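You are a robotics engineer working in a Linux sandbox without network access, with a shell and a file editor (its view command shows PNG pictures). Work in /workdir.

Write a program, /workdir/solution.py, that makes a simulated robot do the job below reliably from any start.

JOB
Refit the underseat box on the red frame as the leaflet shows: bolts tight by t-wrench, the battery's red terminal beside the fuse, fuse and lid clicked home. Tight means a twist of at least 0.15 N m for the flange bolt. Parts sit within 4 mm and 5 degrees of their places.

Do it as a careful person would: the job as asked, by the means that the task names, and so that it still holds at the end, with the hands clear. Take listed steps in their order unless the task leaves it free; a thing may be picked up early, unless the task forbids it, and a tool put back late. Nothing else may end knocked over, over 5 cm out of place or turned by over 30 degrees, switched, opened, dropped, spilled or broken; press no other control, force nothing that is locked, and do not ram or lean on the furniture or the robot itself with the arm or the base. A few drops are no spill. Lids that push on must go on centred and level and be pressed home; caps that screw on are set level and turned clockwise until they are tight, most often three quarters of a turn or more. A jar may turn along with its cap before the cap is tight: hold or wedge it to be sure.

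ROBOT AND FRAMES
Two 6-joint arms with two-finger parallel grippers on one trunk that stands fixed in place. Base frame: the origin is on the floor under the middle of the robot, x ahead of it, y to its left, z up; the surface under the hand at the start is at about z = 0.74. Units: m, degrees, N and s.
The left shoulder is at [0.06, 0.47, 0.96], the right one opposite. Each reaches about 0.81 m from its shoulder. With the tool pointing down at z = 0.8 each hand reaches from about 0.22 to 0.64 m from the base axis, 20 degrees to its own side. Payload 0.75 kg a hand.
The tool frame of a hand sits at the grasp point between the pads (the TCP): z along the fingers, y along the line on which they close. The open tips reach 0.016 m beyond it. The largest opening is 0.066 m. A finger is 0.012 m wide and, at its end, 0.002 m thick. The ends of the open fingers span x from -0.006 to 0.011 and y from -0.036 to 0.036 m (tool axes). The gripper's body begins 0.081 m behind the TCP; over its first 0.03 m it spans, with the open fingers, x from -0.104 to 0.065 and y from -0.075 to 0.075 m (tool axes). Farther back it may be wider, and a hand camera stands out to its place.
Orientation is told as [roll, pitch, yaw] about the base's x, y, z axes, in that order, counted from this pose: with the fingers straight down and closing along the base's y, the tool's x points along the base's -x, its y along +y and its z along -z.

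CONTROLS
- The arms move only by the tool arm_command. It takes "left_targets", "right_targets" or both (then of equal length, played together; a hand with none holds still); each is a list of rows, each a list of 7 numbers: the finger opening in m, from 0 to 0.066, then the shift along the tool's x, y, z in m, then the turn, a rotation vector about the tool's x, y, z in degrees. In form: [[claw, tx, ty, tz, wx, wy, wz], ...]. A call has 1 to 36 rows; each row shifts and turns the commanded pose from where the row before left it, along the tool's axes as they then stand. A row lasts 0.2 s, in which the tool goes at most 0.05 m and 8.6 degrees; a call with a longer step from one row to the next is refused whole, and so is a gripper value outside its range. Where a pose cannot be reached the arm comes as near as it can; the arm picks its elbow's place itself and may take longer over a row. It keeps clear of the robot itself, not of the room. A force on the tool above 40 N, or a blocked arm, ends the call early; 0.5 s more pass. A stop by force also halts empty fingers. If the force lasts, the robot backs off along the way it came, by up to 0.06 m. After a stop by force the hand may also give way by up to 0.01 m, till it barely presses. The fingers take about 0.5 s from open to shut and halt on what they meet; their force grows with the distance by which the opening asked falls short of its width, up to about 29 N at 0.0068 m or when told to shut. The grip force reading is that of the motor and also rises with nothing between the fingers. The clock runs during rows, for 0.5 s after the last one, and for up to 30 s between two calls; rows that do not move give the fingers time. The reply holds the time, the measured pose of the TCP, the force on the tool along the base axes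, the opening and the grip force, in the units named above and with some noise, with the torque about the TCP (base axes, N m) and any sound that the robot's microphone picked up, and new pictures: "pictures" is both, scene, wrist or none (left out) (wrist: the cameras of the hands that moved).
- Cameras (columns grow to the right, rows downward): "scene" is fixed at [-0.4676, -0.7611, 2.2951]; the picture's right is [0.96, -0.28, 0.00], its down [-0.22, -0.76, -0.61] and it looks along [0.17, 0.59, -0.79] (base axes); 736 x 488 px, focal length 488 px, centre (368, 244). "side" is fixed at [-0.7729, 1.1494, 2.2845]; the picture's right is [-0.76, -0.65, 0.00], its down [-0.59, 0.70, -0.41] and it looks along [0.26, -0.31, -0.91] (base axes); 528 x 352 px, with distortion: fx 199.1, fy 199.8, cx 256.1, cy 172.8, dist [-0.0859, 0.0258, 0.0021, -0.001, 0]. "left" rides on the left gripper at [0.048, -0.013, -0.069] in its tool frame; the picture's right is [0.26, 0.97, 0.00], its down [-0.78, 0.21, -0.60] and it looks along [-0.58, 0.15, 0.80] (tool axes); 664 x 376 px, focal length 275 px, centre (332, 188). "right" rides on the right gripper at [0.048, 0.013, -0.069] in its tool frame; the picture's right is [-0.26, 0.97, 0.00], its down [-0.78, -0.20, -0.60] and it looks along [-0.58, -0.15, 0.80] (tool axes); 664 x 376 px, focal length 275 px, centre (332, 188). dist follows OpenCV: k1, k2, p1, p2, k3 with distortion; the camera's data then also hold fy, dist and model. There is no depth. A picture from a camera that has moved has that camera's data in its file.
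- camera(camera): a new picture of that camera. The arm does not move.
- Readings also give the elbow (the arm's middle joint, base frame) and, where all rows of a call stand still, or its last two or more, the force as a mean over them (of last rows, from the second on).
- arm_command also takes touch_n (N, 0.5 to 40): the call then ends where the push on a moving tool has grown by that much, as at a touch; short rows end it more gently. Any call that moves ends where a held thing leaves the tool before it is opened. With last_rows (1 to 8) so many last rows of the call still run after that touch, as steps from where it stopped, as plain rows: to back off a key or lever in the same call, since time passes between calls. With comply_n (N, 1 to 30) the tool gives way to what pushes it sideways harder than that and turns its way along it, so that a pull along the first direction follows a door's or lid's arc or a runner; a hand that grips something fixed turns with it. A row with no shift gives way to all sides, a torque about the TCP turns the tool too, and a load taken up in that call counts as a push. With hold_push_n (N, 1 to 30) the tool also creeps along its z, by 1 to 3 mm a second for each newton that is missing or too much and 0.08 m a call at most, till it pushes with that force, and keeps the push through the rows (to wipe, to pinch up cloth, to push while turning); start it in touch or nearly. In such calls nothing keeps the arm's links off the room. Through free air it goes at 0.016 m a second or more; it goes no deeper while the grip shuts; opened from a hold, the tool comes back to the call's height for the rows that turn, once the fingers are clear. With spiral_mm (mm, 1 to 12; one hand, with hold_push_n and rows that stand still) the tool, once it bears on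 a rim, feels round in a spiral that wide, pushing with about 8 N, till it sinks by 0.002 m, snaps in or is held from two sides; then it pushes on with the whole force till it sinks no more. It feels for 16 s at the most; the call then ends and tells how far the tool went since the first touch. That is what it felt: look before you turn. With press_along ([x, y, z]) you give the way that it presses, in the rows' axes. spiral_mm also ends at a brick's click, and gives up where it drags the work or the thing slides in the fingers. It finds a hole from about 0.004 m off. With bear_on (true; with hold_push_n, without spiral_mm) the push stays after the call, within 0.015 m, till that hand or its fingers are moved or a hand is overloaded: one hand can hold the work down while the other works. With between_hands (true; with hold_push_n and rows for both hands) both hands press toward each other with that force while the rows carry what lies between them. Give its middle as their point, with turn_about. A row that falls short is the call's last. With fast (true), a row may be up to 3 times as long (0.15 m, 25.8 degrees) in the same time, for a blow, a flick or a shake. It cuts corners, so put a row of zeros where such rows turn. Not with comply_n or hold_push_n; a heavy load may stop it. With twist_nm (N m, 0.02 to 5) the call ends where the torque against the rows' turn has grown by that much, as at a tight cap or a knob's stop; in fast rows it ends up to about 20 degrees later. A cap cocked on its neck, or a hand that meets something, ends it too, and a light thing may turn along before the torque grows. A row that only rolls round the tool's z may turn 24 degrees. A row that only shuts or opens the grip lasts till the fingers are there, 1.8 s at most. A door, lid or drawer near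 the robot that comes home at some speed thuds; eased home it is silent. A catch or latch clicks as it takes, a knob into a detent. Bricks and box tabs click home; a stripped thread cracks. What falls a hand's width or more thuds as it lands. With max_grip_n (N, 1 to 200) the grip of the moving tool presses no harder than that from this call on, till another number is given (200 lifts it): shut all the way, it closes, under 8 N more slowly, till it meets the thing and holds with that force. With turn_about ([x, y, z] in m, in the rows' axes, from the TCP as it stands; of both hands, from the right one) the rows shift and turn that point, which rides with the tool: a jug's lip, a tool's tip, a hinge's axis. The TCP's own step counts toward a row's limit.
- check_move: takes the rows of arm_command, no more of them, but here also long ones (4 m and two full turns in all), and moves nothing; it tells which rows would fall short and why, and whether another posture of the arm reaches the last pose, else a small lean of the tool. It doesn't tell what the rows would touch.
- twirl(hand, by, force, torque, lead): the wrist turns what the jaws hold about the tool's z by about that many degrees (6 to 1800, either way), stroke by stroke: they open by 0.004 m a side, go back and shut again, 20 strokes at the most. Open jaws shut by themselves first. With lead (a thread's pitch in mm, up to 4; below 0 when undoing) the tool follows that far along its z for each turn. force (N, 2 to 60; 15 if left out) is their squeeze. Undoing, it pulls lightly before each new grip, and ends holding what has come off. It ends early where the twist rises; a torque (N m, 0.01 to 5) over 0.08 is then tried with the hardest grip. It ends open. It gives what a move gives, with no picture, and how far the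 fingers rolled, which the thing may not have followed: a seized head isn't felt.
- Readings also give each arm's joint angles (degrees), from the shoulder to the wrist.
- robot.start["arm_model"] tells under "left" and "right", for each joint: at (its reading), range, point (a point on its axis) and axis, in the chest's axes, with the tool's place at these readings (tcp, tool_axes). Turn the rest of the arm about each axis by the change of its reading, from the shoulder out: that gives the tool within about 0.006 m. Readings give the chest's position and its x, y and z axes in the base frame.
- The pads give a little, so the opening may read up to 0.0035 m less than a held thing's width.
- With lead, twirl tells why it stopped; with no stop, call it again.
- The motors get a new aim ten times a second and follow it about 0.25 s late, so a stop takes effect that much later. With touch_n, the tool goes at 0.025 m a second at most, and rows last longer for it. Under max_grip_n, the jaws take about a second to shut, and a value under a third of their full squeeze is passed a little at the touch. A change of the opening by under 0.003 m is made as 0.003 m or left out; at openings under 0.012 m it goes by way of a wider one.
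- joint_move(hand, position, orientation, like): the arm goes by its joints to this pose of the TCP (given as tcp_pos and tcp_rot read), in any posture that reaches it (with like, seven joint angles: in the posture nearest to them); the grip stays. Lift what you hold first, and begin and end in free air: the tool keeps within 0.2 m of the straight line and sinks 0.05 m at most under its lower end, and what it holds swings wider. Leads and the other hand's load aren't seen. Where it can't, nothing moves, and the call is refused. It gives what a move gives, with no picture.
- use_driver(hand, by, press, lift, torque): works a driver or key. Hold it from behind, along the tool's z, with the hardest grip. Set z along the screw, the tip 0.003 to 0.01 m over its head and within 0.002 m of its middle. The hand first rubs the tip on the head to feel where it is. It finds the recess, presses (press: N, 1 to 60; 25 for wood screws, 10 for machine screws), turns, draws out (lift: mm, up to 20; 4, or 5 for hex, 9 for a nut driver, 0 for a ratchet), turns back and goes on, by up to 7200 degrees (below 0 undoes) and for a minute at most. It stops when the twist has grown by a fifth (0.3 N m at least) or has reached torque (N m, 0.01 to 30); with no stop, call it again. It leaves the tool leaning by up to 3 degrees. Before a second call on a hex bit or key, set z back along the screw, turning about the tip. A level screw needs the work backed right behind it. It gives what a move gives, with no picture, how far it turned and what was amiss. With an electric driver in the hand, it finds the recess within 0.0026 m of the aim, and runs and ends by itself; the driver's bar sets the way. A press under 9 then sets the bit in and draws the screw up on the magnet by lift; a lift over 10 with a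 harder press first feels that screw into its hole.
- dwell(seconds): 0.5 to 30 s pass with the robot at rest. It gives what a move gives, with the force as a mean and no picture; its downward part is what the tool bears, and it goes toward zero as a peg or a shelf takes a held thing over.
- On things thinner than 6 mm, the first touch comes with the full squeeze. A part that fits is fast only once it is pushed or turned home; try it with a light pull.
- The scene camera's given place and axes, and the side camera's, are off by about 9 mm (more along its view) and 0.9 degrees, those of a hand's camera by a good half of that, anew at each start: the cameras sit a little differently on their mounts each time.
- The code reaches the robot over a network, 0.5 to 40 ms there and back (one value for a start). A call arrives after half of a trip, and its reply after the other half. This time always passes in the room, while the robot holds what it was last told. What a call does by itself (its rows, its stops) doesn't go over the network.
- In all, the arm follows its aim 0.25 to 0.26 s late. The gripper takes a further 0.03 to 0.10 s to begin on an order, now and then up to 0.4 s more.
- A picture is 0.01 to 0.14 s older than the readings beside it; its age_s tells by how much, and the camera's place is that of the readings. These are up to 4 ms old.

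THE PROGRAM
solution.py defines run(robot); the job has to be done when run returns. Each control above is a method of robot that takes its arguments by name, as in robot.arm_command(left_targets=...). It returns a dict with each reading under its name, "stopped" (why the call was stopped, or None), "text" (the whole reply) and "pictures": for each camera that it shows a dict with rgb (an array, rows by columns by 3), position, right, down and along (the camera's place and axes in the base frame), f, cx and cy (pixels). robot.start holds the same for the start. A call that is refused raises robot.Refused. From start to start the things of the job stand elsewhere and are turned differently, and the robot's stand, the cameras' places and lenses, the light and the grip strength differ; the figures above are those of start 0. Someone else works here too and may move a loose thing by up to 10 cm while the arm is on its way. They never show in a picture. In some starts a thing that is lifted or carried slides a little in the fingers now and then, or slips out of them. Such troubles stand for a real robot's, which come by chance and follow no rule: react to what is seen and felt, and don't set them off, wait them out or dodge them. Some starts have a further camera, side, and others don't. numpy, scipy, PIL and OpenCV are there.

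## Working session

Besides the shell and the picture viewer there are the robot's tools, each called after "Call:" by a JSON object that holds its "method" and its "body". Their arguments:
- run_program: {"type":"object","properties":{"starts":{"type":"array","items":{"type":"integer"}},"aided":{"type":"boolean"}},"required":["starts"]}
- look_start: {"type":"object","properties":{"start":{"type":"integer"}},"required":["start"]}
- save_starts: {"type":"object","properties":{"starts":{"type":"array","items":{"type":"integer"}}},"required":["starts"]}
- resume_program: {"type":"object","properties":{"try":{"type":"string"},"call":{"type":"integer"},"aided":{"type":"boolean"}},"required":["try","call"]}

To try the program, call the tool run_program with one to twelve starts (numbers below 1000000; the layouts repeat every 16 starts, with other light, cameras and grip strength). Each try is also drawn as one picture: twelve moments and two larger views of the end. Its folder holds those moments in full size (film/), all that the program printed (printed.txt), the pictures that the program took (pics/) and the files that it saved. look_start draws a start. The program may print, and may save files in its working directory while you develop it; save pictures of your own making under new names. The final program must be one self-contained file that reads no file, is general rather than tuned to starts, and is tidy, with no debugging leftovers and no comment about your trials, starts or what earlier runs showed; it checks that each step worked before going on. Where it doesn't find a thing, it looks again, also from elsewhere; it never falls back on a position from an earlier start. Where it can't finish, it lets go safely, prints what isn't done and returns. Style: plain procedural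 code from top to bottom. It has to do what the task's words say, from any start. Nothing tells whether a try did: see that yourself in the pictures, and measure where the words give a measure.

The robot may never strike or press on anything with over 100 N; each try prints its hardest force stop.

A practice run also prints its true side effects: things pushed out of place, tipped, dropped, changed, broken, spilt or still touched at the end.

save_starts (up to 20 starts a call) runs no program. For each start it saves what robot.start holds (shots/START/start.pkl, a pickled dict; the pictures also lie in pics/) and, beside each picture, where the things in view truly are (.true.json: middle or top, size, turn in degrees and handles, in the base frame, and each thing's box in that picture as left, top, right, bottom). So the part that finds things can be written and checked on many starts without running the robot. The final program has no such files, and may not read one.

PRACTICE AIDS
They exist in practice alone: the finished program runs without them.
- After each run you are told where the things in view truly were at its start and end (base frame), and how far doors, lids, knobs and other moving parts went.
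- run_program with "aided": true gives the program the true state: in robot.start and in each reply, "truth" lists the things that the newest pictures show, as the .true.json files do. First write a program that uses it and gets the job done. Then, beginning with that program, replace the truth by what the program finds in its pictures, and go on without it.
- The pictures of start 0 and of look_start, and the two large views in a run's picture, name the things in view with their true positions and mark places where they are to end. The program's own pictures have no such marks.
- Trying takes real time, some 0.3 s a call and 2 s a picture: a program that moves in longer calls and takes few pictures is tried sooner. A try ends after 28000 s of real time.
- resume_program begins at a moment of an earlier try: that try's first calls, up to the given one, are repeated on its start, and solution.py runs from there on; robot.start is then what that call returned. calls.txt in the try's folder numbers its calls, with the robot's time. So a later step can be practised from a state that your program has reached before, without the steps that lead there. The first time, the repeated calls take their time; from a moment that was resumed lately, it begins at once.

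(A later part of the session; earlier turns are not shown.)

```bash
cd /workdir; cat src/p3.py src/p4.py src/p5.py
```

```text
# ------------------------------------------------------------ keeping clear

def block(T, xs, ys, zs):
    """The six faces of a block that spans these ranges (mm) in the frame T."""
    normals = np.r_[T[:3, :3].T, -T[:3, :3].T]
    reach = np.array([xs[1], ys[1], zs[1], -xs[0], -ys[0], -zs[0]]) * MM
    return np.c_[normals, reach + normals @ T[:3, 3]]


def lattice(xs, ys, zs, spacing=20):
    """Points that fill a block with these ranges (mm)."""
    rows = [np.linspace(a, b, int(np.ceil((b - a) / spacing)) + 1) for a, b in (xs, ys, zs)]
    return np.array(list(product(*rows))) * MM


def finger_outline(depths):
    """Points round one finger at these depths behind its tip (mm); y counts from its pad."""
    points = []
    for d in depths:
        back = np.interp(d, [0, 16, 66, 76, 97], [-2, -7, -29, -29, -22])
        front = np.interp(d, [0, 16, 46, 64, 97], [7.5, 11, 18, 28, 22])
        thick = np.interp(d, [0, 16, 56, 97], [2, 8.5, 25, 26])
        points += product((back, (back + front) / 2, front), (0, thick), [16 - d])
    return np.array(points) * MM


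FINGER = finger_outline([0, 4, 8, 13, 19, 26, 35, 45, 56, 66, 80, 95])
GRIPPER = np.r_[lattice((-32, 25), (-75, 75), (-100, -81)), lattice((-104, -80), (-25, 25), (-130, -98)),
                lattice((-70, -50), (-25, 25), (-135, -108)), lattice((43, 65), (-25, 25), (-88, -68))]


def links(h, q):
    """Balls that cover the arm from the shoulder to the back of the gripper."""
    _, points, T = chain(h, actual(h, q))
    stations = points[1], points[2], points[3], at(T, -0.115 * Z)
    return at(ARM[h]['base'], np.concatenate([np.linspace(a, b, n + 1)[1:]
                                              for a, b, n in zip(stations, stations[1:], (6, 10, 3))]))


def hand_points(gap):
    finger = FINGER + Y * gap / 2
    return np.r_[finger, finger * [1, -1, 1], GRIPPER]


def distances(points, skip=()):
    """How far each point is from the nearest thing."""
    result = np.full(len(points), 1.0) if 'table' in skip else points[:, 2] - NOW['table']
    faces = [b for name, blocks in WORLD.items() if name not in skip for b in blocks]
    if faces:
        faces = np.transpose(faces, (1, 0, 2))
        heights = faces[..., :3] @ points.T - faces[..., 3:]
        result = np.minimum(result, heights.max(0).min(0))
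    return result


def clearance(h, q, gap=None, skip=(), tips=0.0):
    """The room that arm, hand and load have at q; the fingertips may come closer by `tips`."""
    T, balls = tool_at(h, q), links(h, q)
    local = np.r_[hand_points(ARM[h]['gap'] if gap is None else gap),
                  ARM[h]['held'][:0 if 'load' in skip else None]]
    points = np.r_[at(T, local), balls]
    allowance = np.r_[tips * np.clip((local[:, 2] + 0.05) / 0.04, 0, 1), np.full(len(balls), -0.037)]
    own = np.r_[points[:len(local)], balls[15:16] * [1, 1, 0]] - SHOULDER[h]
    own[:, 2] = np.maximum(own[:, 2], 0)
    room = min(np.min(distances(points, skip) + allowance), np.linalg.norm(own, axis=1).min() - 0.11)
    if 'other arm' not in skip:
        g = OTHER[h]
        others = np.r_[links(g, ARM[g]['q'])[6:], at(goal(g), hand_points(ARM[g]['gap'])[::5])]
        if np.linalg.norm(others - T[:3, 3], axis=1).min() < 0.4:
            gaps = np.linalg.norm(points[::3, None] - others, axis=2) + np.minimum(allowance[::3, None], 0)
            room = min(room, gaps[:, :13].min() - 0.045, gaps[:, 13:].min() - 0.02)
    return room


def least_room(h, qs, gap=None, skip=(), tips=0.0):
    return -1 if qs is None else min(clearance(h, q, gap, skip, tips) for q in qs)


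def parked(h):
    return np.array([-5 * SIDE[h], -35, 115, 0, 85, 0.0])


def route(h, q1, gap=None, margin=0.015):
    """A way for the joints to q1 that keeps clear of everything, or None."""
    q0 = ARM[h]['q']
    gap = max(ARM[h]['gap'], gap or 0)
    nodes = [q0, q1, parked(h)]
    for q in (q0, q1):
        T = tool_at(h, q)
        for rise, back in product((0, 0.04, 0.1, 0.18), (0, 0.05, 0.12)):
            nodes.append(solve(h, up(rise) @ T @ up(-back), q) if rise or back else None)
        nodes += [np.r_[q[0], parked(h)[1:3], q[3:]], np.r_[q[0], parked(h)[1:5], q[5]]]
    nodes += list((q0 + q1) / 2 + RANDOM.normal(0, 1, (30, 6)) * [15, 15, 15, 25, 25, 25] - [0, 15, 0, 0, 0, 0])
    nodes = np.array([q for q in nodes if q is not None and np.all((q > LOWEST) & (q < HIGHEST))])
    cost = np.linalg.norm((nodes[:, None] - nodes) * [1, 1, 1, 0.4, 0.4, 0.2], axis=2) + 10
    rooms, checked = {}, {}
    while True:
        length, before = dijkstra(sparse.csr_matrix(cost), indices=1, return_predecessors=True)
        if np.isinf(length[0]):
            return None
        i, way = 0, []
        while i != 1:
            j = before[i]
            for k in {i, j} - set(rooms):
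                rooms[k] = clearance(h, nodes[k], gap)
            if j > 1 and rooms[j] < margin:
                cost[j], cost[:, j] = 0, 0
                break
            if (i, j) not in checked:
                need = min(margin, rooms[i] - MM, rooms[j] - MM)
                checked[i, j] = all(clearance(h, q, gap) > need for q in arc(h, nodes[i], nodes[j], 0.02, 7))
            if not checked[i, j]:
                cost[i, j] = cost[j, i] = 0
                break
            way += arc(h, nodes[i], nodes[j]) + [nodes[j]] * int(j != 1)
            i = j
        else:
            return way


def travel(h, q, gap=None):
    if q is None:
        raise Failed('a place is out of reach of the %s arm' % h)
    for margin in (0.015, 0.015, 0.01, 0.006):
        way = route(h, q, gap, margin)
        if way is not None and follow(h, way, gap):
            return learn(h)
    raise Failed('there is no free way for the %s arm' % h)


def park(h):
    if np.abs(ARM[h]['q'] - parked(h)).max() > 2:
        travel(h, parked(h))


# ------------------------------------------------------------------ seeing

FOCAL, WIDTH, HEIGHT = 275.4, 664, 376
LENS = np.array([[FOCAL, 0, 331.5], [0, FOCAL, 187.5], [0, 0, 1]])
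TENSORS = {}    # the edge images that were last used


def project(camera, points):
    p = (np.asarray(points) - camera[:3, 3]) @ camera[:3, :3] @ LENS.T
    return p[..., :2] / np.maximum(p[..., 2:], 0.005)


def rays(camera, pixels):
    return unit(np.c_[pixels, np.ones(len(pixels))] @ np.linalg.inv(LENS).T @ camera[:3, :3].T)


def on_plane(camera, pixels, z):
    d = rays(camera, pixels)
    return camera[:3, 3] + d * ((z - camera[2, 3]) / np.minimum(d[:, 2:], -0.05))


def free_pixels(h, gap, grow=1.5):
    """The part of a hand's picture that its own fingers leave free."""
    mask = np.ones((HEIGHT, WIDTH), np.uint8)
    for side, depths in product((1, -1), ([0, 16, 46], [46, 56, 66, 75])):
        finger = (finger_outline(depths) + Y * gap / 2) * [1, side, 1]
        grown = (finger[:, None] + lattice(*[(-grow, grow)] * 3)).reshape(-1, 3)
        pixels = np.clip(project(ARM[h]['mount'], grown), -3000, 3000).astype(np.int32)
        cv2.fillConvexPoly(mask, cv2.convexHull(pixels), 0)
    mask[:3] = mask[-3:] = mask[:, :3] = mask[:, -3:] = 0
    return mask


def place_view(view):
    h = view['hand']
    view['tool'] = tool_at(h, view['q'])
    view['camera'] = view['tool'] @ ARM[h]['mount']
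    view['free'] = free_pixels(h, view['gap'])
    return view


def snap(h):
    picture = call('camera', camera=h)['pictures'][h]
    NOW['pictures'] += 1
    return place_view(dict(number=NOW['pictures'], hand=h, rgb=picture['rgb'], q=joints(h), gap=opening(h)))


def hidden(eye, points, solids):
    """Which points lie behind one of these convex solids."""
    result = np.zeros(len(points), bool)
    way = unit(eye - points)
    far = np.linalg.norm(eye - points, axis=1)
    for faces in solids:
        rate = way @ faces[:, :3].T
        depth = faces[:, 3] - 0.15 * MM - points @ faces[:, :3].T
        t = depth / np.where(np.abs(rate) < 1e-9, 1e-9, rate)
        enter = np.where(rate < 0, t, 0).max(1)
        leave = np.minimum(np.where(rate >= 0, t, 9).min(1), far)
        result |= np.maximum(enter, 0) < leave
    return result


def look_pose(h, target, distance, tilt, azimuth, spin=0, row=130):
    """The tool's pose that shows a target between the open fingers, the camera leaning by `tilt`."""
    mount = ARM[h]['mount']
    sight = rays(mount, [[332 + 8 * SIDE[h], row]])[0]
    R = pointing(azimuth, tilt, spin) @ rot(unit(np.cross(sight, Z)), slant(sight))
    return pose(R, target - R @ (mount[:3, 3] + sight * distance))


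def look(target, distance, count=1, skip=(), tilts=(0, 45), h=None):
    """Pictures of a place from different sides, taken by the nearer hand unless one is named."""
    if h is None:
        h = 'left' if target[1] > 0 else 'right'
        park(OTHER[h])
    solids = [b for name, blocks in WORLD.items() if name not in skip for b in blocks]
    options = []
    for far, *how in RANDOM.uniform((0, tilts[0], -180, -180), (1, tilts[1], 180, 180), (600, 4)):
        T = look_pose(h, target, distance + 0.2 * far ** 3, *how)
        q = solve(h, T, parked(h), 8)
        if q is not None and abs(q[3]) < 110 and abs(q[5]) < 140:
            options.append((q, at(T, ARM[h]['mount'][:3, 3]) - target))
    views = []

    def cost(option):
        q, eye = option
        alike = sum(max(0, 0.55 - np.linalg.norm(unit(eye) - unit(v['camera'][:3, 3] - target))) for v in views)
        return np.linalg.norm(eye) / distance + 4 * alike + 0.001 * np.abs(q - ARM[h]['q']).sum() + 0.003 * slant(eye)

    while len(views) < count and options:
        options.sort(key=cost)
        while options:
            q, eye = options.pop(0)
            if clearance(h, q, 0.066) > 0.015 and not hidden(target + eye, target[None], solids)[0]:
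                way = route(h, q, 0.066)
                if way is not None and follow(h, way, 0.066):
                    learn(h)
                    views.append(snap(h))
                    break
    return views


def showing(views, point, within=0.6):
    """The views that show a point from no farther than `within`, the nearest first."""
    def distance(view):
        u, v = project(view['camera'], point)
        inside = 25 < u < WIDTH - 25 and 20 < v < HEIGHT - 20 and view['free'][int(v), int(u)]
        return np.linalg.norm(view['camera'][:3, 3] - point) if inside else np.inf
    return [view for view in sorted(views, key=distance) if distance(view) < within]


# Things are known by their edges. A shape is made of prisms and of flat markings, all in mm.

def ring(radius, corners=20, x=0, y=0):
    a = np.arange(corners) * 2 * np.pi / corners
    return np.c_[x + radius * np.cos(a), y + radius * np.sin(a)]


def rectangle(xs, ys):
    return np.array([(xs[0], ys[0]), (xs[1], ys[0]), (xs[1], ys[1]), (xs[0], ys[1])], float)


def prism(outline, z0, z1, smooth=False):
    """The edges and faces of an upright prism whose outline runs anticlockwise."""
    a = np.c_[outline, np.zeros(len(outline))]
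    b = np.roll(a, -1, 0)
    normals = unit(np.cross(b - a, Z))
    edges = []
    for i, n in enumerate(normals):
        edges += [(a[i] + Z * z1, b[i] + Z * z1, n, Z, True), (a[i] + Z * z0, b[i] + Z * z0, n, -Z, True),
                  (a[i] + Z * z0, a[i] + Z * z1, n, normals[i - 1], not smooth)]
    faces = np.r_[np.c_[normals, np.sum(normals * a, 1) * MM], [[0, 0, 1, z1 * MM], [0, 0, -1, -z0 * MM]]]
    return edges, [faces]


def rod(a, b, radius):
    """A round bar from a to b."""
    way = np.subtract(b, a)
    R = rz(bearing(way)) @ ry(slant(way))
    edges, (faces,) = prism(ring(radius, 24), 0, np.linalg.norm(way), True)
    normals = faces[:, :3] @ R.T
    return ([(R @ p + a, R @ q + a, R @ n1, R @ n2, crease) for p, q, n1, n2, crease in edges],
            [np.c_[normals, faces[:, 3] + normals @ a * MM]])


def marking(outline, z, closed=True):
    a = np.c_[outline, np.full(len(outline), z)]
    return [(p, q, Z, Z, True) for p, q in zip(a, np.roll(a, -1, 0) if closed else a[1:])], []


def shape(spacing, *parts):
    """Sample the edges of some parts about every `spacing` mm."""
    rows = []
    for a, b, n1, n2, crease in (edge for edges, _ in parts for edge in edges):
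        length = np.linalg.norm(b - a)
        n = max(1, round(length / spacing))
        rows += [((a + (b - a) * (i + 0.5) / n) * MM, unit(b - a), n1, n2, crease, length / n) for i in range(n)]
    names = 'points', 'along', 'face1', 'face2', 'crease', 'length'
    return dict(zip(names, map(np.array, zip(*rows))), solids=[s for _, solids in parts for s in solids])


def log_image(view):
    return cv2.GaussianBlur(np.log(view['rgb'].astype(np.float32) + 25), (0, 0), 0.6)


def products(image):
    """The products of an image's slopes along its columns and rows, as a mean over the colours."""
    gx, gy = (cv2.Scharr(image, -1, *order, scale=1 / 32) for order in ((1, 0), (0, 1)))
    return [cv2.transform(p, np.full((1, 3), 1 / 3)) for p in (gx * gx, gx * gy, gy * gy)]


def gradients(view, blur):
    """The structure tensor of a picture, spread over `blur` pixels."""
    key = view['number'], blur
    if key in TENSORS:
        J = TENSORS.pop(key)
    elif blur:
        J = gradients(view, 0)
        J = cv2.GaussianBlur(J * (0.05 / (np.sqrt(J[..., :1] + J[..., 2:]) + 0.02)) ** 1.5, (0, 0), blur)
    else:
        J = np.dstack(products(log_image(view)))
    TENSORS[key] = J
    if len(TENSORS) > 20:
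        del TENSORS[next(iter(TENSORS))]
    return J


def seen_edges(view, model, T, solids=()):
    """The edge samples that a view shows of a shape at T: points, normals in the picture, weights."""
    camera = view['camera']
    eye = at(inv(T), camera[:3, 3])
    front1, front2 = (np.sum((eye - model['points']) * model[f], 1) > 0 for f in ('face1', 'face2'))
    k = np.flatnonzero(np.where(model['crease'], front1 | front2, front1 ^ front2))
    k = k[~hidden(eye, model['points'][k], model['solids'])]
    points = at(T, model['points'][k])
    pixels = project(camera, points)
    along = project(camera, points + model['along'][k] @ T[:3, :3].T * 0.1 * MM) - pixels + 1e-9
    u, v = np.clip(pixels, 0, [WIDTH - 1, HEIGHT - 1]).astype(int).T
    shown = (view['free'][v, u] > 0) & ~hidden(camera[:3, 3], points, solids)
    weight = model['length'][k] * np.minimum(np.linalg.norm(along, axis=1) * 10, 2.5)
    return points[shown], unit(along[shown] @ [[0, 1], [-1, 0]]), weight[shown]


def edge_scores(views, model, T, changes, blur=0, solids=()):
    """How well the pictures' edges bear out a shape at T after each of some changes (mm, degrees)."""
    turns = Rotation.from_rotvec(np.radians(changes[:, 3:])).as_matrix()
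    total, weights = np.zeros(len(changes)), 1e-9
    for view in views:
        points, n, weight = seen_edges(view, model, T, solids)
        if len(points):
            moved = (points - T[:3, 3]) @ turns.transpose(0, 2, 1) + T[:3, 3] + changes[:, None, :3] * MM
            pixels = project(view['camera'], moved).astype(np.float32)
            J = cv2.remap(gradients(view, blur), pixels, None, cv2.INTER_LINEAR)
            across = J[..., 0] * n[:, 0] ** 2 + 2 * J[..., 1] * n[:, 0] * n[:, 1] + J[..., 2] * n[:, 1] ** 2
            a, b = (np.sqrt(np.maximum(x, 0)) for x in (across, J[..., 0] + J[..., 2] - across))
            total += (a / (a + 0.05) - b / (b + 0.05)) @ weight
            weights += weight.sum()
    return total / weights, weights


def refine(views, model, T, spread, blurs=(2, 2, 1, 1, 0, 0, 0, 0), solids=(), pull=0.002):
    """The pose near T that fits the pictures best, and its score; `spread` is its doubt (mm, degrees)."""
    spread = np.array(spread, float)
    root, moved = np.diag(spread), np.zeros(6)
    for blur in blurs:
        changes = RANDOM.normal(0, 1, (300, 6)) @ root
        changes[0] = 0
        scores = edge_scores(views, model, T, changes, blur, solids)[0]
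        scores -= pull * np.sum(((moved + changes) / np.maximum(spread, 1e-9)) ** 2, 1)
        best = changes[np.argsort(-scores)[:20]]
        step = best[:10].mean(0)
        moved += step
        T = pose(rot(step[3:], 1) @ T[:3, :3], T[:3, 3] + step[:3] * MM)
        root = np.linalg.qr(np.r_[(best - step) / np.sqrt(14), 0.3 * root], mode='r')
    return T, edge_scores(views, model, T, np.zeros((1, 6)), 0, solids)[0][0]


# -------------------------------------------------- the things, in millimetres

def mirrored(half):
    """The outline of a thing whose half at positive y is given from its low x to its high x."""
    return np.array([(x, -y) for x, y in half] + list(half)[::-1], float)


def both(part):
    return [part(1), part(-1)]


HOLES = np.array([(-181.7, -50), (-181.7, 50), (181.7, -85), (181.7, 85)])
PLATES = ((-199, -165), (-79, 79)), ((165, 199), (-114, 114))
PLATE_TOP, BOX_RISE, COLLAR_TOP = 118.8, 14, 110
FRAME = shape(8, *[prism(rectangle(*plate), 112, PLATE_TOP) for plate in PLATES],
              *both(lambda s: rod((-175, 78 * s, 100), (-10, 110 * s, 100), 9)),
              *both(lambda s: rod((-10, 110 * s, 100), (128, 123 * s, 100), 9)),
              *both(lambda s: rod((186, 119 * s, 10), (186, 119 * s, 100), 9)),
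              *both(lambda s: rod((-188, 78 * s, 10), (-188, 78 * s, 100), 9)),
              *[marking(ring(3, 12, *hole), PLATE_TOP) for hole in HOLES])

RIM = mirrored([(-163.5, 52), (-159.4, 69.5), (-136, 78.4), (0.6, 101.6), (143, 115.6), (158, 109), (164.5, 93)])
SOCKET = np.array([-70.8, -51.9, 73.6])
BOX = shape(5, marking(RIM, 109.4), marking(rectangle((-58, -53.5), (-86, 86)), 99.5),
            marking(rectangle((-161.5, -152.6), (-45, 45)), 99.5),
            marking([(-166, 65), (-196.5, 65), (-196.5, -65), (-166, -65)], 109.4, False),
            marking([(166, 100), (196.5, 100), (196.5, -100), (166, -100)], 109.4, False),
            marking(rectangle((-11.2, 11.2), (-14.3, 14.3)) + SOCKET[:2], SOCKET[2]),
            marking(rectangle((-8.6, 8.6), (-11.6, 11.6)) + SOCKET[:2], SOCKET[2]),
            *[marking(ring(r, 16, *hole), COLLAR_TOP) for hole in HOLES for r in (3.7, 8.9)])
BATTERY = shape(4, prism(rectangle((-19, 19), (-56, 56)), 0, 85),
                marking(rectangle((-17, 7), (-55, -32.5)), 86.7), marking(rectangle((-17, 7), (32.5, 55)), 86.7))
LID_EDGE = mirrored([(-53.2, 52), (-48.5, 65), (-33.3, 71.8), (53, 86.2)])
LID = shape(4, marking(LID_EDGE, 3), marking(rectangle((-42.7, 4), (-35.5, 35.5)), 3.3),
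            marking([(-30.5, -35.5), (-30.5, 35.5)], 3.3, False), prism(rectangle((16, 26), (-25.5, 25.5)), 3, 15))
FUSE = shape(1.5, prism(rectangle((-7, 7), (-10, 10)), 0, 22), prism(rectangle((-7.8, 7.8), (-10.6, 10.6)), 22, 34))
BOLT = shape(1.5, prism(ring(5.77, 6), 1.3, 9), prism(ring(7, 24), 0, 1.3, True), prism(ring(2.5, 16), -10, 0, True))
BOLT_END = shape(1.5, prism(ring(7, 24), 0, 1.3, True), prism(ring(2.5, 16), -10, 0, True))
WRENCH = shape(4, prism(ring(8.2, 24), 0, 29, True), prism(ring(4.5, 24), 29, 155, True),
               rod((-90, 0, 159.5), (90, 0, 159.5), 4.5))
RACK = shape(4, prism(rectangle((-30, 30), (-105, 105)), 0, 7.7), prism(rectangle((-13, 13), (-88.5, 50.5)), 7.7, 21.5),
             *[marking(ring(2.4, 8, 0, y), 21.5) for y in (-73, -37, -1, 35)])
STAND_FLOOR, STAND_TOP, LEAFLET_SLOPE = 8, 57, 54
TRUNK = block(np.eye(4), (-250, 187), (-650, 650), (0, 855))
UNSEEN = [TRUNK, block(np.eye(4), (150, 900), (-900, 900), (0, 935)), block(np.eye(4), (720, 900), (-900, 900), (0, 1100)),
          block(np.eye(4), (-600, 600), (-1200, -620), (0, 2000))]    # where the hands stay out until they have looked


def frame_blocks(T):
    tubes = [block(T @ pose(rz(turn * s), [0, 0.111 * s, 0]), xs, (-10, 10), (90, 110))
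             for s in (1, -1) for turn, xs in ((11, (-200, 0)), (4.5, (0, 195)))]
    legs = [block(T @ shift(np.array([x, y * s, 0]) * MM), (-9, 9), (-9, 9), (0, 110))
            for s in (1, -1) for x, y in ((186, 119), (-188, 78))]
    plates = [block(T, *plate, (90, PLATE_TOP)) for plate in PLATES]
    return tubes + legs + plates + [block(T, (-205, 205), (-135, 135), (0, 10))]


def box_blocks(T):
    walls = []
    for a, b in zip(RIM, np.roll(RIM, -1, 0)):
        wall = T @ pose(rz(bearing(b - a)) @ rot(X, 4.5), np.r_[a, 109.4] * MM)
        walls.append(block(wall, (0, np.linalg.norm(b - a)), (0, 4), (-109.7, 0)))
    return walls + [block(T, (-197, -163), (-65, 65), (104, 110)), block(T, (164, 197), (-100, 100), (104, 110)),
                    block(T, (-58, -53.5), (-88, 88), (0, 99.5)), block(T, (-162, -152.6), (-45, 45), (90, 99.5)),
                    block(T, (-82, -58), (-66.2, -37.6), (0, SOCKET[2])), block(T, (-155, 155), (-70, 70), (0, 4.4))]


def battery_blocks(T):
    return [block(T, (-19.5, 19.5), (-56.5, 56.5), (0, 85))] + both(
        lambda s: block(T @ shift(Y * 0.044 * s), (-11, 1), (-6, 6), (0, 94)))


def lid_blocks(T):
    return [block(T, (-53, 53), (-86, 86), (0, 3)), block(T, (16, 26), (-26, 26), (0, 19))]


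def fuse_blocks(T):
    return [block(T, (-7.8, 7.8), (-10.6, 10.6), (0, 34))]


def bolt_blocks(T):
    return [block(T, (-7, 7), (-7, 7), (0, 9)), block(T, (-2.5, 2.5), (-2.5, 2.5), (-10, 0))]


def wrench_blocks(T):
    return [block(T, (-5, 5), (-5, 5), (0, 164)), block(T, (-8.2, 8.2), (-8.2, 8.2), (0, 29)),
            block(T, (-91, 91), (-5, 5), (154.5, 164.5))]


def stand_blocks(T):
    return [block(T, (-28, 28), (-32, 32), (0, 8)), block(T, (-18, 18), (-18, 18), (0, STAND_TOP))]


def rack_blocks(T):
    screws = [block(T @ shift(np.array([x, y, 0]) * MM), (-3, 3), (-3, 3), (0, 10.7))
              for x, y in product((-22.5, 22.5), (-96, 96))]
    return screws + [block(T, (-30, 30), (-105, 105), (0, 7.7)), block(T, (-13, 13), (-88.5, 50.5), (0, 21.5))]
```

```bash
cd /workdir; cat src/p6.py src/p7.py src/p7a.py src/p7b.py
```

```text
# ------------------------------------------------ ways to hold and to move them

def tool_on(R, point, pad=PAD):
    """The pose of a tool that is turned by R and has its pads at a point."""
    return pose(R, point - R @ pad)


def facing(direction, closing):
    """The turn of a tool that points along a direction and closes along another."""
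    z = unit(direction)
    y = unit(closing - z * (z @ closing))
    return np.c_[np.cross(y, z), y, z]


def grips(point, closing, leans, width, gap, dislike=0.0, direction=-Z, seats=True):
    """Grips on a point of a thing (mm), leaning about the line on which the fingers close. The fingers
    read `width` on it and open by `gap` to take it; `seats` tells if it can be fitted in such a grip."""
    return [dict(tool=tool_on(facing(rot(closing, -lean) @ direction, s * closing), np.array(point) * MM),
                 width=width * MM, gap=gap * MM, dislike=dislike + 0.4 * (min(abs(lean), 60) / 45) ** 2, seats=seats)
            for lean in leans for s in (1, -1)]


def wall_grips(x, side):
    outward = rz(5.6 * side) @ rot(X, -4.5 * side) @ Y * side
    downward = rz(5.6 * side) @ rot(X, -4.5 * side) @ -Z
    rim = np.array([x, side * (99.6 + 0.098 * x), 109.4])
    return grips(rim + 24 * downward, outward, (-30, -20, -10, 0, 10, 20, 30), 3.5, 30, abs(x - 10) / 40, downward)


LEANS = list(product([0], (0, -8, 8, -15, 15)))
SKEWS = list(product((0, -15, 15, -30, 30), (0, -12, 12)))
KIND = dict(
    frame=dict(model=FRAME, blocks=frame_blocks, centre=(0, 0, 110), rests=[np.eye(3)]),
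    rack=dict(model=RACK, blocks=rack_blocks, centre=(0, 0, 10), rests=[np.eye(3)]),
    wrench=dict(model=WRENCH, blocks=wrench_blocks, mass=0.19, centre=(0, 0, 120), rests=[np.eye(3)]),
    box=dict(model=BOX, blocks=box_blocks, mass=0.5, centre=(0, 0, 50), rests=[np.eye(3)], rise=0.04,
             doubt=[1, 1, 1, 4, 1, 1], skews=[(0, 0)],
             grips=[g for x in (-5, 20, 45) for side in (1, -1) for g in wall_grips(x, side)]),
    battery=dict(model=BATTERY, blocks=battery_blocks, mass=0.45, centre=(0, 0, 42), rests=[np.eye(3)], rise=0.04,
                 doubt=[2, 1, 2, 2, 3, 2], skews=LEANS,
                 grips=grips((0, 0, 70), X, (-42, -35, -25, -12, 0, 12, 25, 35, 42), 38.5, 60)),
    lid=dict(model=LID, blocks=lid_blocks, mass=0.05, centre=(5, 0, 3), rests=[np.eye(3)], rise=0.04,
             doubt=[2, 1, 2, 2, 3, 2], skews=LEANS,
             grips=grips((21, 0, 11), X, (-42, -35, -25, -12, 0, 12, 25, 35, 42), 9, 26)),
    fuse=dict(model=FUSE, blocks=fuse_blocks, mass=0.01, centre=(0, 0, 17), rests=[ry(87), np.eye(3)], rise=0.035,
              lies=[ry(87), ry(101), ry(73), ry(88) @ rz(90), ry(0), ry(180)], doubt=[1, 0.5, 1, 1, 4, 3], skews=SKEWS,
              grips=grips((0, 0, 28), Y, (-30, -20, -10, 0, 10, 20, 30), 20.5, 34)
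              + grips((0, 0, 27), Y, (-43, 43), 20.5, 34, seats=False)
              + grips((0, 0, 24), Y, (-115, -90, -65, 65, 90, 115), 20.5, 34, seats=False)
              + grips((0, 0, 24), X, (-115, -90, -65, -43, 43, 65, 90, 115), 15, 28, 0.3, seats=False)
              + grips((0, 0, 17), Z, (-25, 0, 25), 33.5, 48, 1.5, X, False)
              + grips((0, 0, 17), Z, (-25, 0, 25), 33.5, 48, 1.5, -X, False)),
    bolt=dict(model=BOLT, blocks=bolt_blocks, mass=0.01, centre=(0, 0, 3), rests=[ry(106)], rise=0.035,
              lies=[ry(106) @ rz(30), ry(100), ry(65) @ rz(15), ry(180)],
              doubt=[0.7, 0.4, 0.7, 2, 4, 3], skews=SKEWS, held=BOLT_END,
              grips=grips((0, 0, 3.5), Y, (22, 35, 48, 55, 60, 63), 12.6, 24)[1::2]
              + grips((0, 0, 3.5), Y, (35, 50, 63, 80, 93, 106, 120, 137, 150), 12.6, 24, seats=False)
              + grips((0, 0, 3.5), Y, (65, 80, 93, 106, 120, 137, 150), 12.6, 19, 1, seats=False)
              + grips((0, 0, -7), Y, (80, 106, 128, 148), 4.3, 12, 1.5, seats=False)
              + grips((0, 0, -0.5), Z, (-20, 0, 20), 18.5, 28, 2, X, False)))


def kind(name):
    return KIND[name.split()[0]]


def outline(name):
    points = kind(name)['model']['points']
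    return points[::len(points) // 150 + 1]


def resting(model, R, place):
    """The pose of a shape that is turned by R and lies on the surface at `place`."""
    points = model['points'] @ R.T
    return pose(R, place - [*(points[:, :2].min(0) + points[:, :2].max(0)) / 2, min(points[:, 2].min(), 0)])


def effort(h, name, poses, grip, gap):
    """How awkward it is to lead a thing through some poses in a grip; infinite where it can't be done."""
    tools = [P @ grip['tool'] for P in poses]
    q = solve(h, tools[0], parked(h)) if abs(tools[0][2, 1]) < 0.3 and tools[0][2, 2] < -0.4 else None
    rest = None if q is None else trace(h, q, tools[1:])
    if rest is None:
        return np.inf
    room = least_room(h, [q] + rest, gap, (name, 'other arm', 'load'), 0.002)
    qs = np.array([q] + rest)
    stretch, straight_wrist = max(0, 40 - qs[:, 2].min()) / 15, max(0, 25 - np.abs(qs[:, 4]).min()) / 8
    crowded = max(0, 0.006 - room) / 0.002
    return grip['dislike'] + stretch ** 2 + straight_wrist ** 2 + crowded ** 2 if room > 0.0005 else np.inf


def lifts(P, height):
    return [up(z) @ P for z in np.linspace(0.003, height, int(height / 0.04) + 2)]


def rest_places(name, near):
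    """Poses in which a thing can be put down on the way: on the table and clear of the rest."""
    spots = NOW['spots'][distances(NOW['spots'], (name, 'table')) > 0.025]
    reach = np.array([np.linalg.norm(spots - SHOULDER[h], axis=1) for h in HANDS])
    room = np.minimum(distances(spots + 0.05 * Z, (name, 'table')), 0.09)
    wishes = [reach.max(0), np.linalg.norm(spots - near, axis=1), *np.abs(reach - 0.55)]
    places = []
    for R, yaw in product(kind(name)['rests'], range(0, 360, 20)):
        P = resting(kind(name)['model'], rz(yaw) @ R, np.zeros(3))
        points = at(P, outline(name))
        chosen = []
        for wish in wishes:
            order = np.argsort(wish - 3 * room + 0.2 * wishes[0])[:150]
            spot = next((s for s in spots[order] if distances(points + s, (name, 'table')).min() > 0.008), None)
            if spot is not None and all(np.linalg.norm(spot - other) > 0.05 for other in chosen):
                chosen.append(spot)
        places += [shift(spot) @ P for spot in chosen]
    return places


def efforts(h, name, grip, endings, places):
    """The effort of fitting a thing by each of the endings in a grip, and of having it at each place."""
    return np.array([effort(h, name, way, grip, grip['width'] + 0.005) if grip['seats'] else np.inf for way in endings]
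                    + [effort(h, name, lifts(P, kind(name)['rise']), grip, grip['gap']) for P in places])


def plan(name, P, endings, chance=0.0):
    """How to take a thing at P so that it gets to its place with the least effort, directly or by way of
    places where it is taken anew. Gives the hand, the grip, the tool's pose, those places and what is
    left to do from each. With no endings the thing only has to be put aside."""
    keys = [(h, grip) for h in HANDS for grip in kind(name)['grips']]
    places, n = rest_places(name, P[:3, 3]), len(endings)
    table = np.array([efforts(h, name, grip, endings, places) for h, grip in keys])
    left = np.r_[np.zeros(n), np.full(len(places), np.inf if n else 0)]
    for _ in range(3 if n else 0):
        left[n:] = (table[:, n:] + (table + left).min(1, keepdims=True)).min(0) + 3
    if name.startswith('bolt'):
        P = pose(rz(bearing(P[:3, 2])) @ ry(slant(P[:3, 2])), P[:3, 3])
    spins = range(0, 360, 20) if name.startswith('bolt') and P[2, 2] < -0.9 else [0]
    options = []
    for (k, (h, grip)), spin, (yaw, lean) in product(enumerate(keys), spins, kind(name)['skews']):
        skew = abs(yaw) / 8 + abs(lean) / 5
        bound = (table[k] + left)[n if skew else 0:].min(initial=np.inf) + skew + RANDOM.uniform(0, chance)
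        S = P @ pose(rz(spin))
        T = S @ grip['tool']
        S = about(at(T, PAD), rz(yaw) @ rot(np.cross(Z, T[:3, 1]), lean)) @ S
        options.append((bound, h, dict(grip, seats=grip['seats'] and not skew), S))
    best = (np.inf,)
    for bound, h, grip, S in sorted(options, key=lambda option: option[0]):
        if bound + grip['dislike'] < best[0]:
            total = bound + effort(h, name, lifts(S, kind(name)['rise']), grip, grip['gap'])
            best = min(best, (total, h, grip, S @ grip['tool']), key=lambda b: b[0])
    if np.isinf(best[0]):
        raise Failed('no hand can bring the %s to its place' % name)
    return (*best[1:], places, left)


# ------------------------------------------------- survey and calibration

def survey(h):
    """Pictures of one half of the bench from high up, in postures that differ as much as they can."""
    chosen = [ARM[h]['q']]
    for y, x in product((0.55, 0.4, 0.25, 0.1, -0.05), (0.28, 0.4, 0.52, 0.64)):
        tries = (solve(h, look_pose(h, np.array([x, y * SIDE[h], NOW['table']]), *how), parked(h), 10)
                 for how in RANDOM.uniform((0.26, 0, -180, -180), (0.5, 42, 180, 180), (400, 4)))
        options = [q for q in tries if q is not None and -80 < q[0] * SIDE[h] < 25 and abs(q[3]) < 110
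                   and abs(q[5]) < 130 and 0.02 < clearance(h, q, 0.066) < 0.07]
        options.sort(key=lambda q: np.linalg.norm((q - chosen) * [1, 2, 1.5, 1, 1, 0.5], axis=1).min())
        chosen += options[-1:]
    views, left = [], chosen[1:]
    while left:
        travel(h, left.pop(np.argmin(np.abs(left - ARM[h]['q']).max(1))), 0.066)
        views.append(snap(h))
    park(h)
    return views


def plan_view(view, image, corner, size, z, pixel):
    """An image of a view as seen from above on the level z: rows run along x, columns along y.
    Gives it, the part of it that the view covers, and the map from it to the picture."""
    camera = view['camera']
    to_picture = LENS @ camera[:3, :3].T @ np.c_[Y * pixel, X * pixel, np.r_[corner, z] - camera[:3, 3]]
    flat, free = (cv2.warpPerspective(layer, to_picture, size[::-1], flags=cv2.INTER_LINEAR | cv2.WARP_INVERSE_MAP)
                  for layer in (image, view['free']))
    rows, columns = np.ogrid[:size[0], :size[1]]
    depth = to_picture[2, 0] * columns + to_picture[2, 1] * rows + to_picture[2, 2]
    return flat, (free > 0) & (depth > 0.02) & (depth < 0.65), to_picture


def features(view):
    """Marks that can be recognised from another side: their rays in the camera's frame, and their looks."""
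    corner = on_plane(view['camera'], [[332, 130]], NOW['table'])[0, :2] - 0.4
    grey = cv2.cvtColor(view['rgb'], cv2.COLOR_RGB2GRAY)
    flat, covered, to_picture = plan_view(view, grey, corner, (800, 800), NOW['table'], MM)
    sift = cv2.SIFT_create(2500, contrastThreshold=0.008, edgeThreshold=8, enable_precise_upscale=True)
    found = sift.detect(cv2.GaussianBlur(flat, (0, 0), 0.6), cv2.erode(np.uint8(covered), np.ones((11, 11))))
    keys = [cv2.KeyPoint(*place, size, 0, 0, octave) for place, size, octave
            in sorted({(k.pt, k.size, k.octave) for k in found}) if 2 < size < 18]
    if len(keys) < 2:
        return np.zeros((0, 3)), np.zeros((0, 128), np.float32)
    keys, looks = sift.compute(flat, keys)
    sights = unit(np.array([(*k.pt, 1) for k in keys]) @ (np.linalg.inv(LENS) @ to_picture).T)
    return sights, np.sqrt(looks / (looks.sum(1, keepdims=True) + 1e-9))


def matches(views):
    """The marks that two views share: for each, the two views' numbers and the two rays."""
    marks = [features(view) for view in views]
    ground = []
    for view, (sights, _) in zip(views, marks):
        d = sights @ view['camera'][:3, :3].T
        ground.append(view['camera'][:3, 3] + d * (NOW['table'] + 0.02 - view['camera'][2, 3]) / d[:, 2:])
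    rows = []
    for i, j in combinations(range(len(views)), 2):
        if min(len(ground[i]), len(ground[j])) > 10 and apart(views[i]['camera'], views[j]['camera']) > 0.03:
            alike = marks[i][1] @ marks[j][1].T
            a = np.flatnonzero(alike.max(1) > 0.9)
            alike = alike[a] * (cdist(ground[i][a], ground[j]) < 0.12)
            b, first = alike.argmax(1), alike.max(1)
            mutual = first >= alike.max(0, initial=0)[b]
            alike[np.arange(len(a)), b] = 0
            good = mutual & (first > 0.9) & (1 - first < 0.55 * (1 - alike.max(1)))
            if good.sum() > 7:
                rows += [(i, j, marks[i][0][k], marks[j][0][n], good.sum()) for k, n in zip(a[good], b[good])]
    return [np.array(column) for column in zip(*rows)]


def meetings(cameras, i, j, sights_i, sights_j):
    """Where the two rays of each match meet, by how many pixels they miss, and the pixels per m of height."""
    a, b = (np.einsum('nij,nj->ni', cameras[k, :3, :3], s) for k, s in ((i, sights_i), (j, sights_j)))
    base, normal = cameras[j, :3, 3] - cameras[i, :3, 3], np.cross(a, b)
    square = np.sum(normal ** 2, 1) + 1e-6
    far_a, far_b = (np.sum(np.cross(base, d) * normal, 1) / square for d in (b, a))
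    points = cameras[i, :3, 3] + (a * far_a[:, None] + base + b * far_b[:, None]) / 2
    spread = np.hypot(*(np.linalg.norm(np.cross(base, d), axis=1) for d in (a, b)))
    return points, FOCAL * np.sum(base * normal, 1) / spread, FOCAL * np.sqrt(square) / 0.5


def calibrate(views):
    """Find how each arm leans, how far its joints are off and how its camera sits, so that all views agree
    with each other and with a level bench. Gives the marks' places."""
    i, j, sights_i, sights_j, shared = matches(views)
    doubt = np.tile([1.5, 1.5, 1, 0.3, 0.3, 0.02] + [1, 1, 1, 2.5, 2.5, 2] + [4, 4, 9, 0.3, 0.3, 0.3], 2)

    def observe(x):
        for h, part in zip(HANDS, x.reshape(2, 3, 6)):
            base = about(SHOULDER[h], rot(part[0, 3:], 1))
            bias = (fk(h, AHEAD) - base @ fk(h, AHEAD + part[1]))[:3, 3] + part[0, :3] * MM
            ARM[h].update(base=base, bias=bias, offsets=part[1], mount=MOUNT[h] @ twist(part[2]))
        cameras = np.array([tool_at(v['hand'], v['q']) @ ARM[v['hand']]['mount'] for v in views])
        points, misses, sharpness = meetings(cameras, i, j, sights_i, sights_j)
        return np.r_[misses, (points[:, 2] - NOW['table']) * sharpness], points

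    x = np.zeros(36)
    for scale in (40, 25, 15, 10, 6, 4, 3, 2, 1.5, 1, 0.9, 0.8, 0.8, 0.8):
        slopes = np.transpose([observe(x + step)[0] for step in np.diag(doubt) * 0.01])
        errors, points = observe(x)
        slopes = (slopes - errors[:, None]) / 0.01
        on_bench = (np.abs(points[:, 2] - NOW['table']) < 0.004) * (scale < 1) * 0.5
        weights = np.r_[np.ones(len(i)), on_bench] / np.tile(1 + shared / 20, 2) / (1 + (errors / scale) ** 2) ** 2
        x -= doubt * np.linalg.solve((slopes.T * weights) @ slopes + np.eye(36), (slopes.T * weights) @ errors + x / doubt)
    errors, points = observe(x)
    for view in views:
        place_view(view)
    good = np.abs(errors[:len(i)]) < 1
    NOW['dbg'] = dict(x=x, n=len(i), good=good.mean(), med=np.median(np.abs(errors[:len(i)][good])), cov=np.linalg.inv((slopes.T * weights) @ slopes + np.eye(36)), doubt=doubt, per=np.bincount(np.r_[i[good], j[good]], minlength=len(views)))
    return points[good]


# ----------------------------------------------------------- finding things

def plan_edges(view, corner, size, z, pixel, contrast):
    """The edges in a plan view: their strength, and a vector with twice the angle of their normal."""
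    flat, covered, _ = plan_view(view, log_image(view), corner, size, z, pixel)
    yy, xy, xx = products(flat)
    strength = np.sqrt(xx + yy) + 1e-6
    return np.dstack([xx + yy, xx - yy, 2 * xy]) / (strength * (strength + contrast))[..., None], np.uint8(covered)


def edge_map(views, corner, size, z, pixel):
    """The edges that the views agree on at the level z."""
    total, count = np.zeros((*size, 2), np.float32), np.zeros((*size, 1), np.float32)
    for view in views:
        edges, covered = plan_edges(view, corner, size, z, pixel, 0.04)
        covered = cv2.erode(covered, np.ones((3, 3)))[..., None]
        total += edges[..., 1:] * covered
        count += covered
    return total / (count + 1)


def peaks(image, window):
    found = np.argwhere((image == cv2.dilate(image, np.ones((window, window)))) & (image > 0))
    return found[np.argsort(-image[tuple(found.T)])]


def specks(views, centre, reach):
    """The places within `reach` where the views agree on something small, the most marked first."""
    pixel, z = 1.5 * MM, NOW['table'] + 0.009
    corner, size = np.asarray(centre[:2]) - reach, tuple(int(n) for n in 2 * reach * np.ones(2) / pixel)
    layers = []
    for view in views:
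        edges, covered = plan_edges(view, corner, size, z, pixel, 0.1)
        edges = cv2.GaussianBlur(edges, (0, 0), 1.8)
        all_round = edges[..., 0] - np.hypot(edges[..., 1], edges[..., 2])
        layers.append(np.uint8(np.where(cv2.erode(covered, np.ones((9, 9))), np.clip(all_round * 500, 0, 254), 255)))
    layers = np.sort(layers, 0)
    count = np.sum(layers < 255, 0)
    median = np.take_along_axis(layers, count[None] // 2, 0)[0]
    return [np.r_[corner + cell * pixel, z] for cell in peaks(cv2.blur(np.float32(median * (count > 2)), (2, 2)), 9)]


def candidates(views, model, R, centre, reach, count, floor=0):
    """Where a shape, turned by R and then about the vertical, may lie within `reach` of a place: the
    edges that it shows from above are matched with those of the views."""
    P = resting(model, R, np.zeros(3))
    above = dict(camera=pose(DOWN, 0.8 * Z), free=np.ones((HEIGHT, WIDTH)))
    points, normals, weights = seen_edges(above, model, P)
    near = np.abs(points[:, 2:] - points[:, 2]) < 0.0045
    chosen = near[np.argmax(near @ weights)]
    points, normals, weights = points[chosen], normals[chosen] * [-1, 1], weights[chosen]
    radius = np.linalg.norm(points[:, :2], axis=1).max()
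    pixel = np.clip(radius / 40, MM, 2 * MM)
    half = int(radius / pixel) + 3
    corner = np.asarray(centre[:2]) - reach - half * pixel
    size = tuple(int(n) for n in 2 * (reach * np.ones(2) / pixel + half) + 1)
    edges = edge_map(views, corner, size, NOW['table'] + floor + points[:, 2].mean(), pixel)
    best, best_yaw = -1, 0
    for yaw in np.arange(0, 360, np.degrees(2.5 * pixel / radius)):
        template = np.zeros((2 * half + 1, 2 * half + 1, 2), np.float32)
        double = np.radians(2 * (bearing(normals.T) + yaw))
        cells = np.round(points @ rz(yaw).T / pixel).astype(int) + half
        np.add.at(template, (cells[:, 0], cells[:, 1]), np.c_[np.cos(double), np.sin(double)] * weights[:, None])
        match = cv2.matchTemplate(edges, cv2.GaussianBlur(template, (0, 0), 0.8), cv2.TM_CCORR) / weights.sum()
        best, best_yaw = np.maximum(best, match), np.where(match > best, yaw, best_yaw)
    return [pose(rz(best_yaw[i, j]), np.r_[corner + (np.array([i, j]) + half) * pixel, NOW['table'] + floor]) @ P
            for i, j in peaks(best, 13)[:count]]
```

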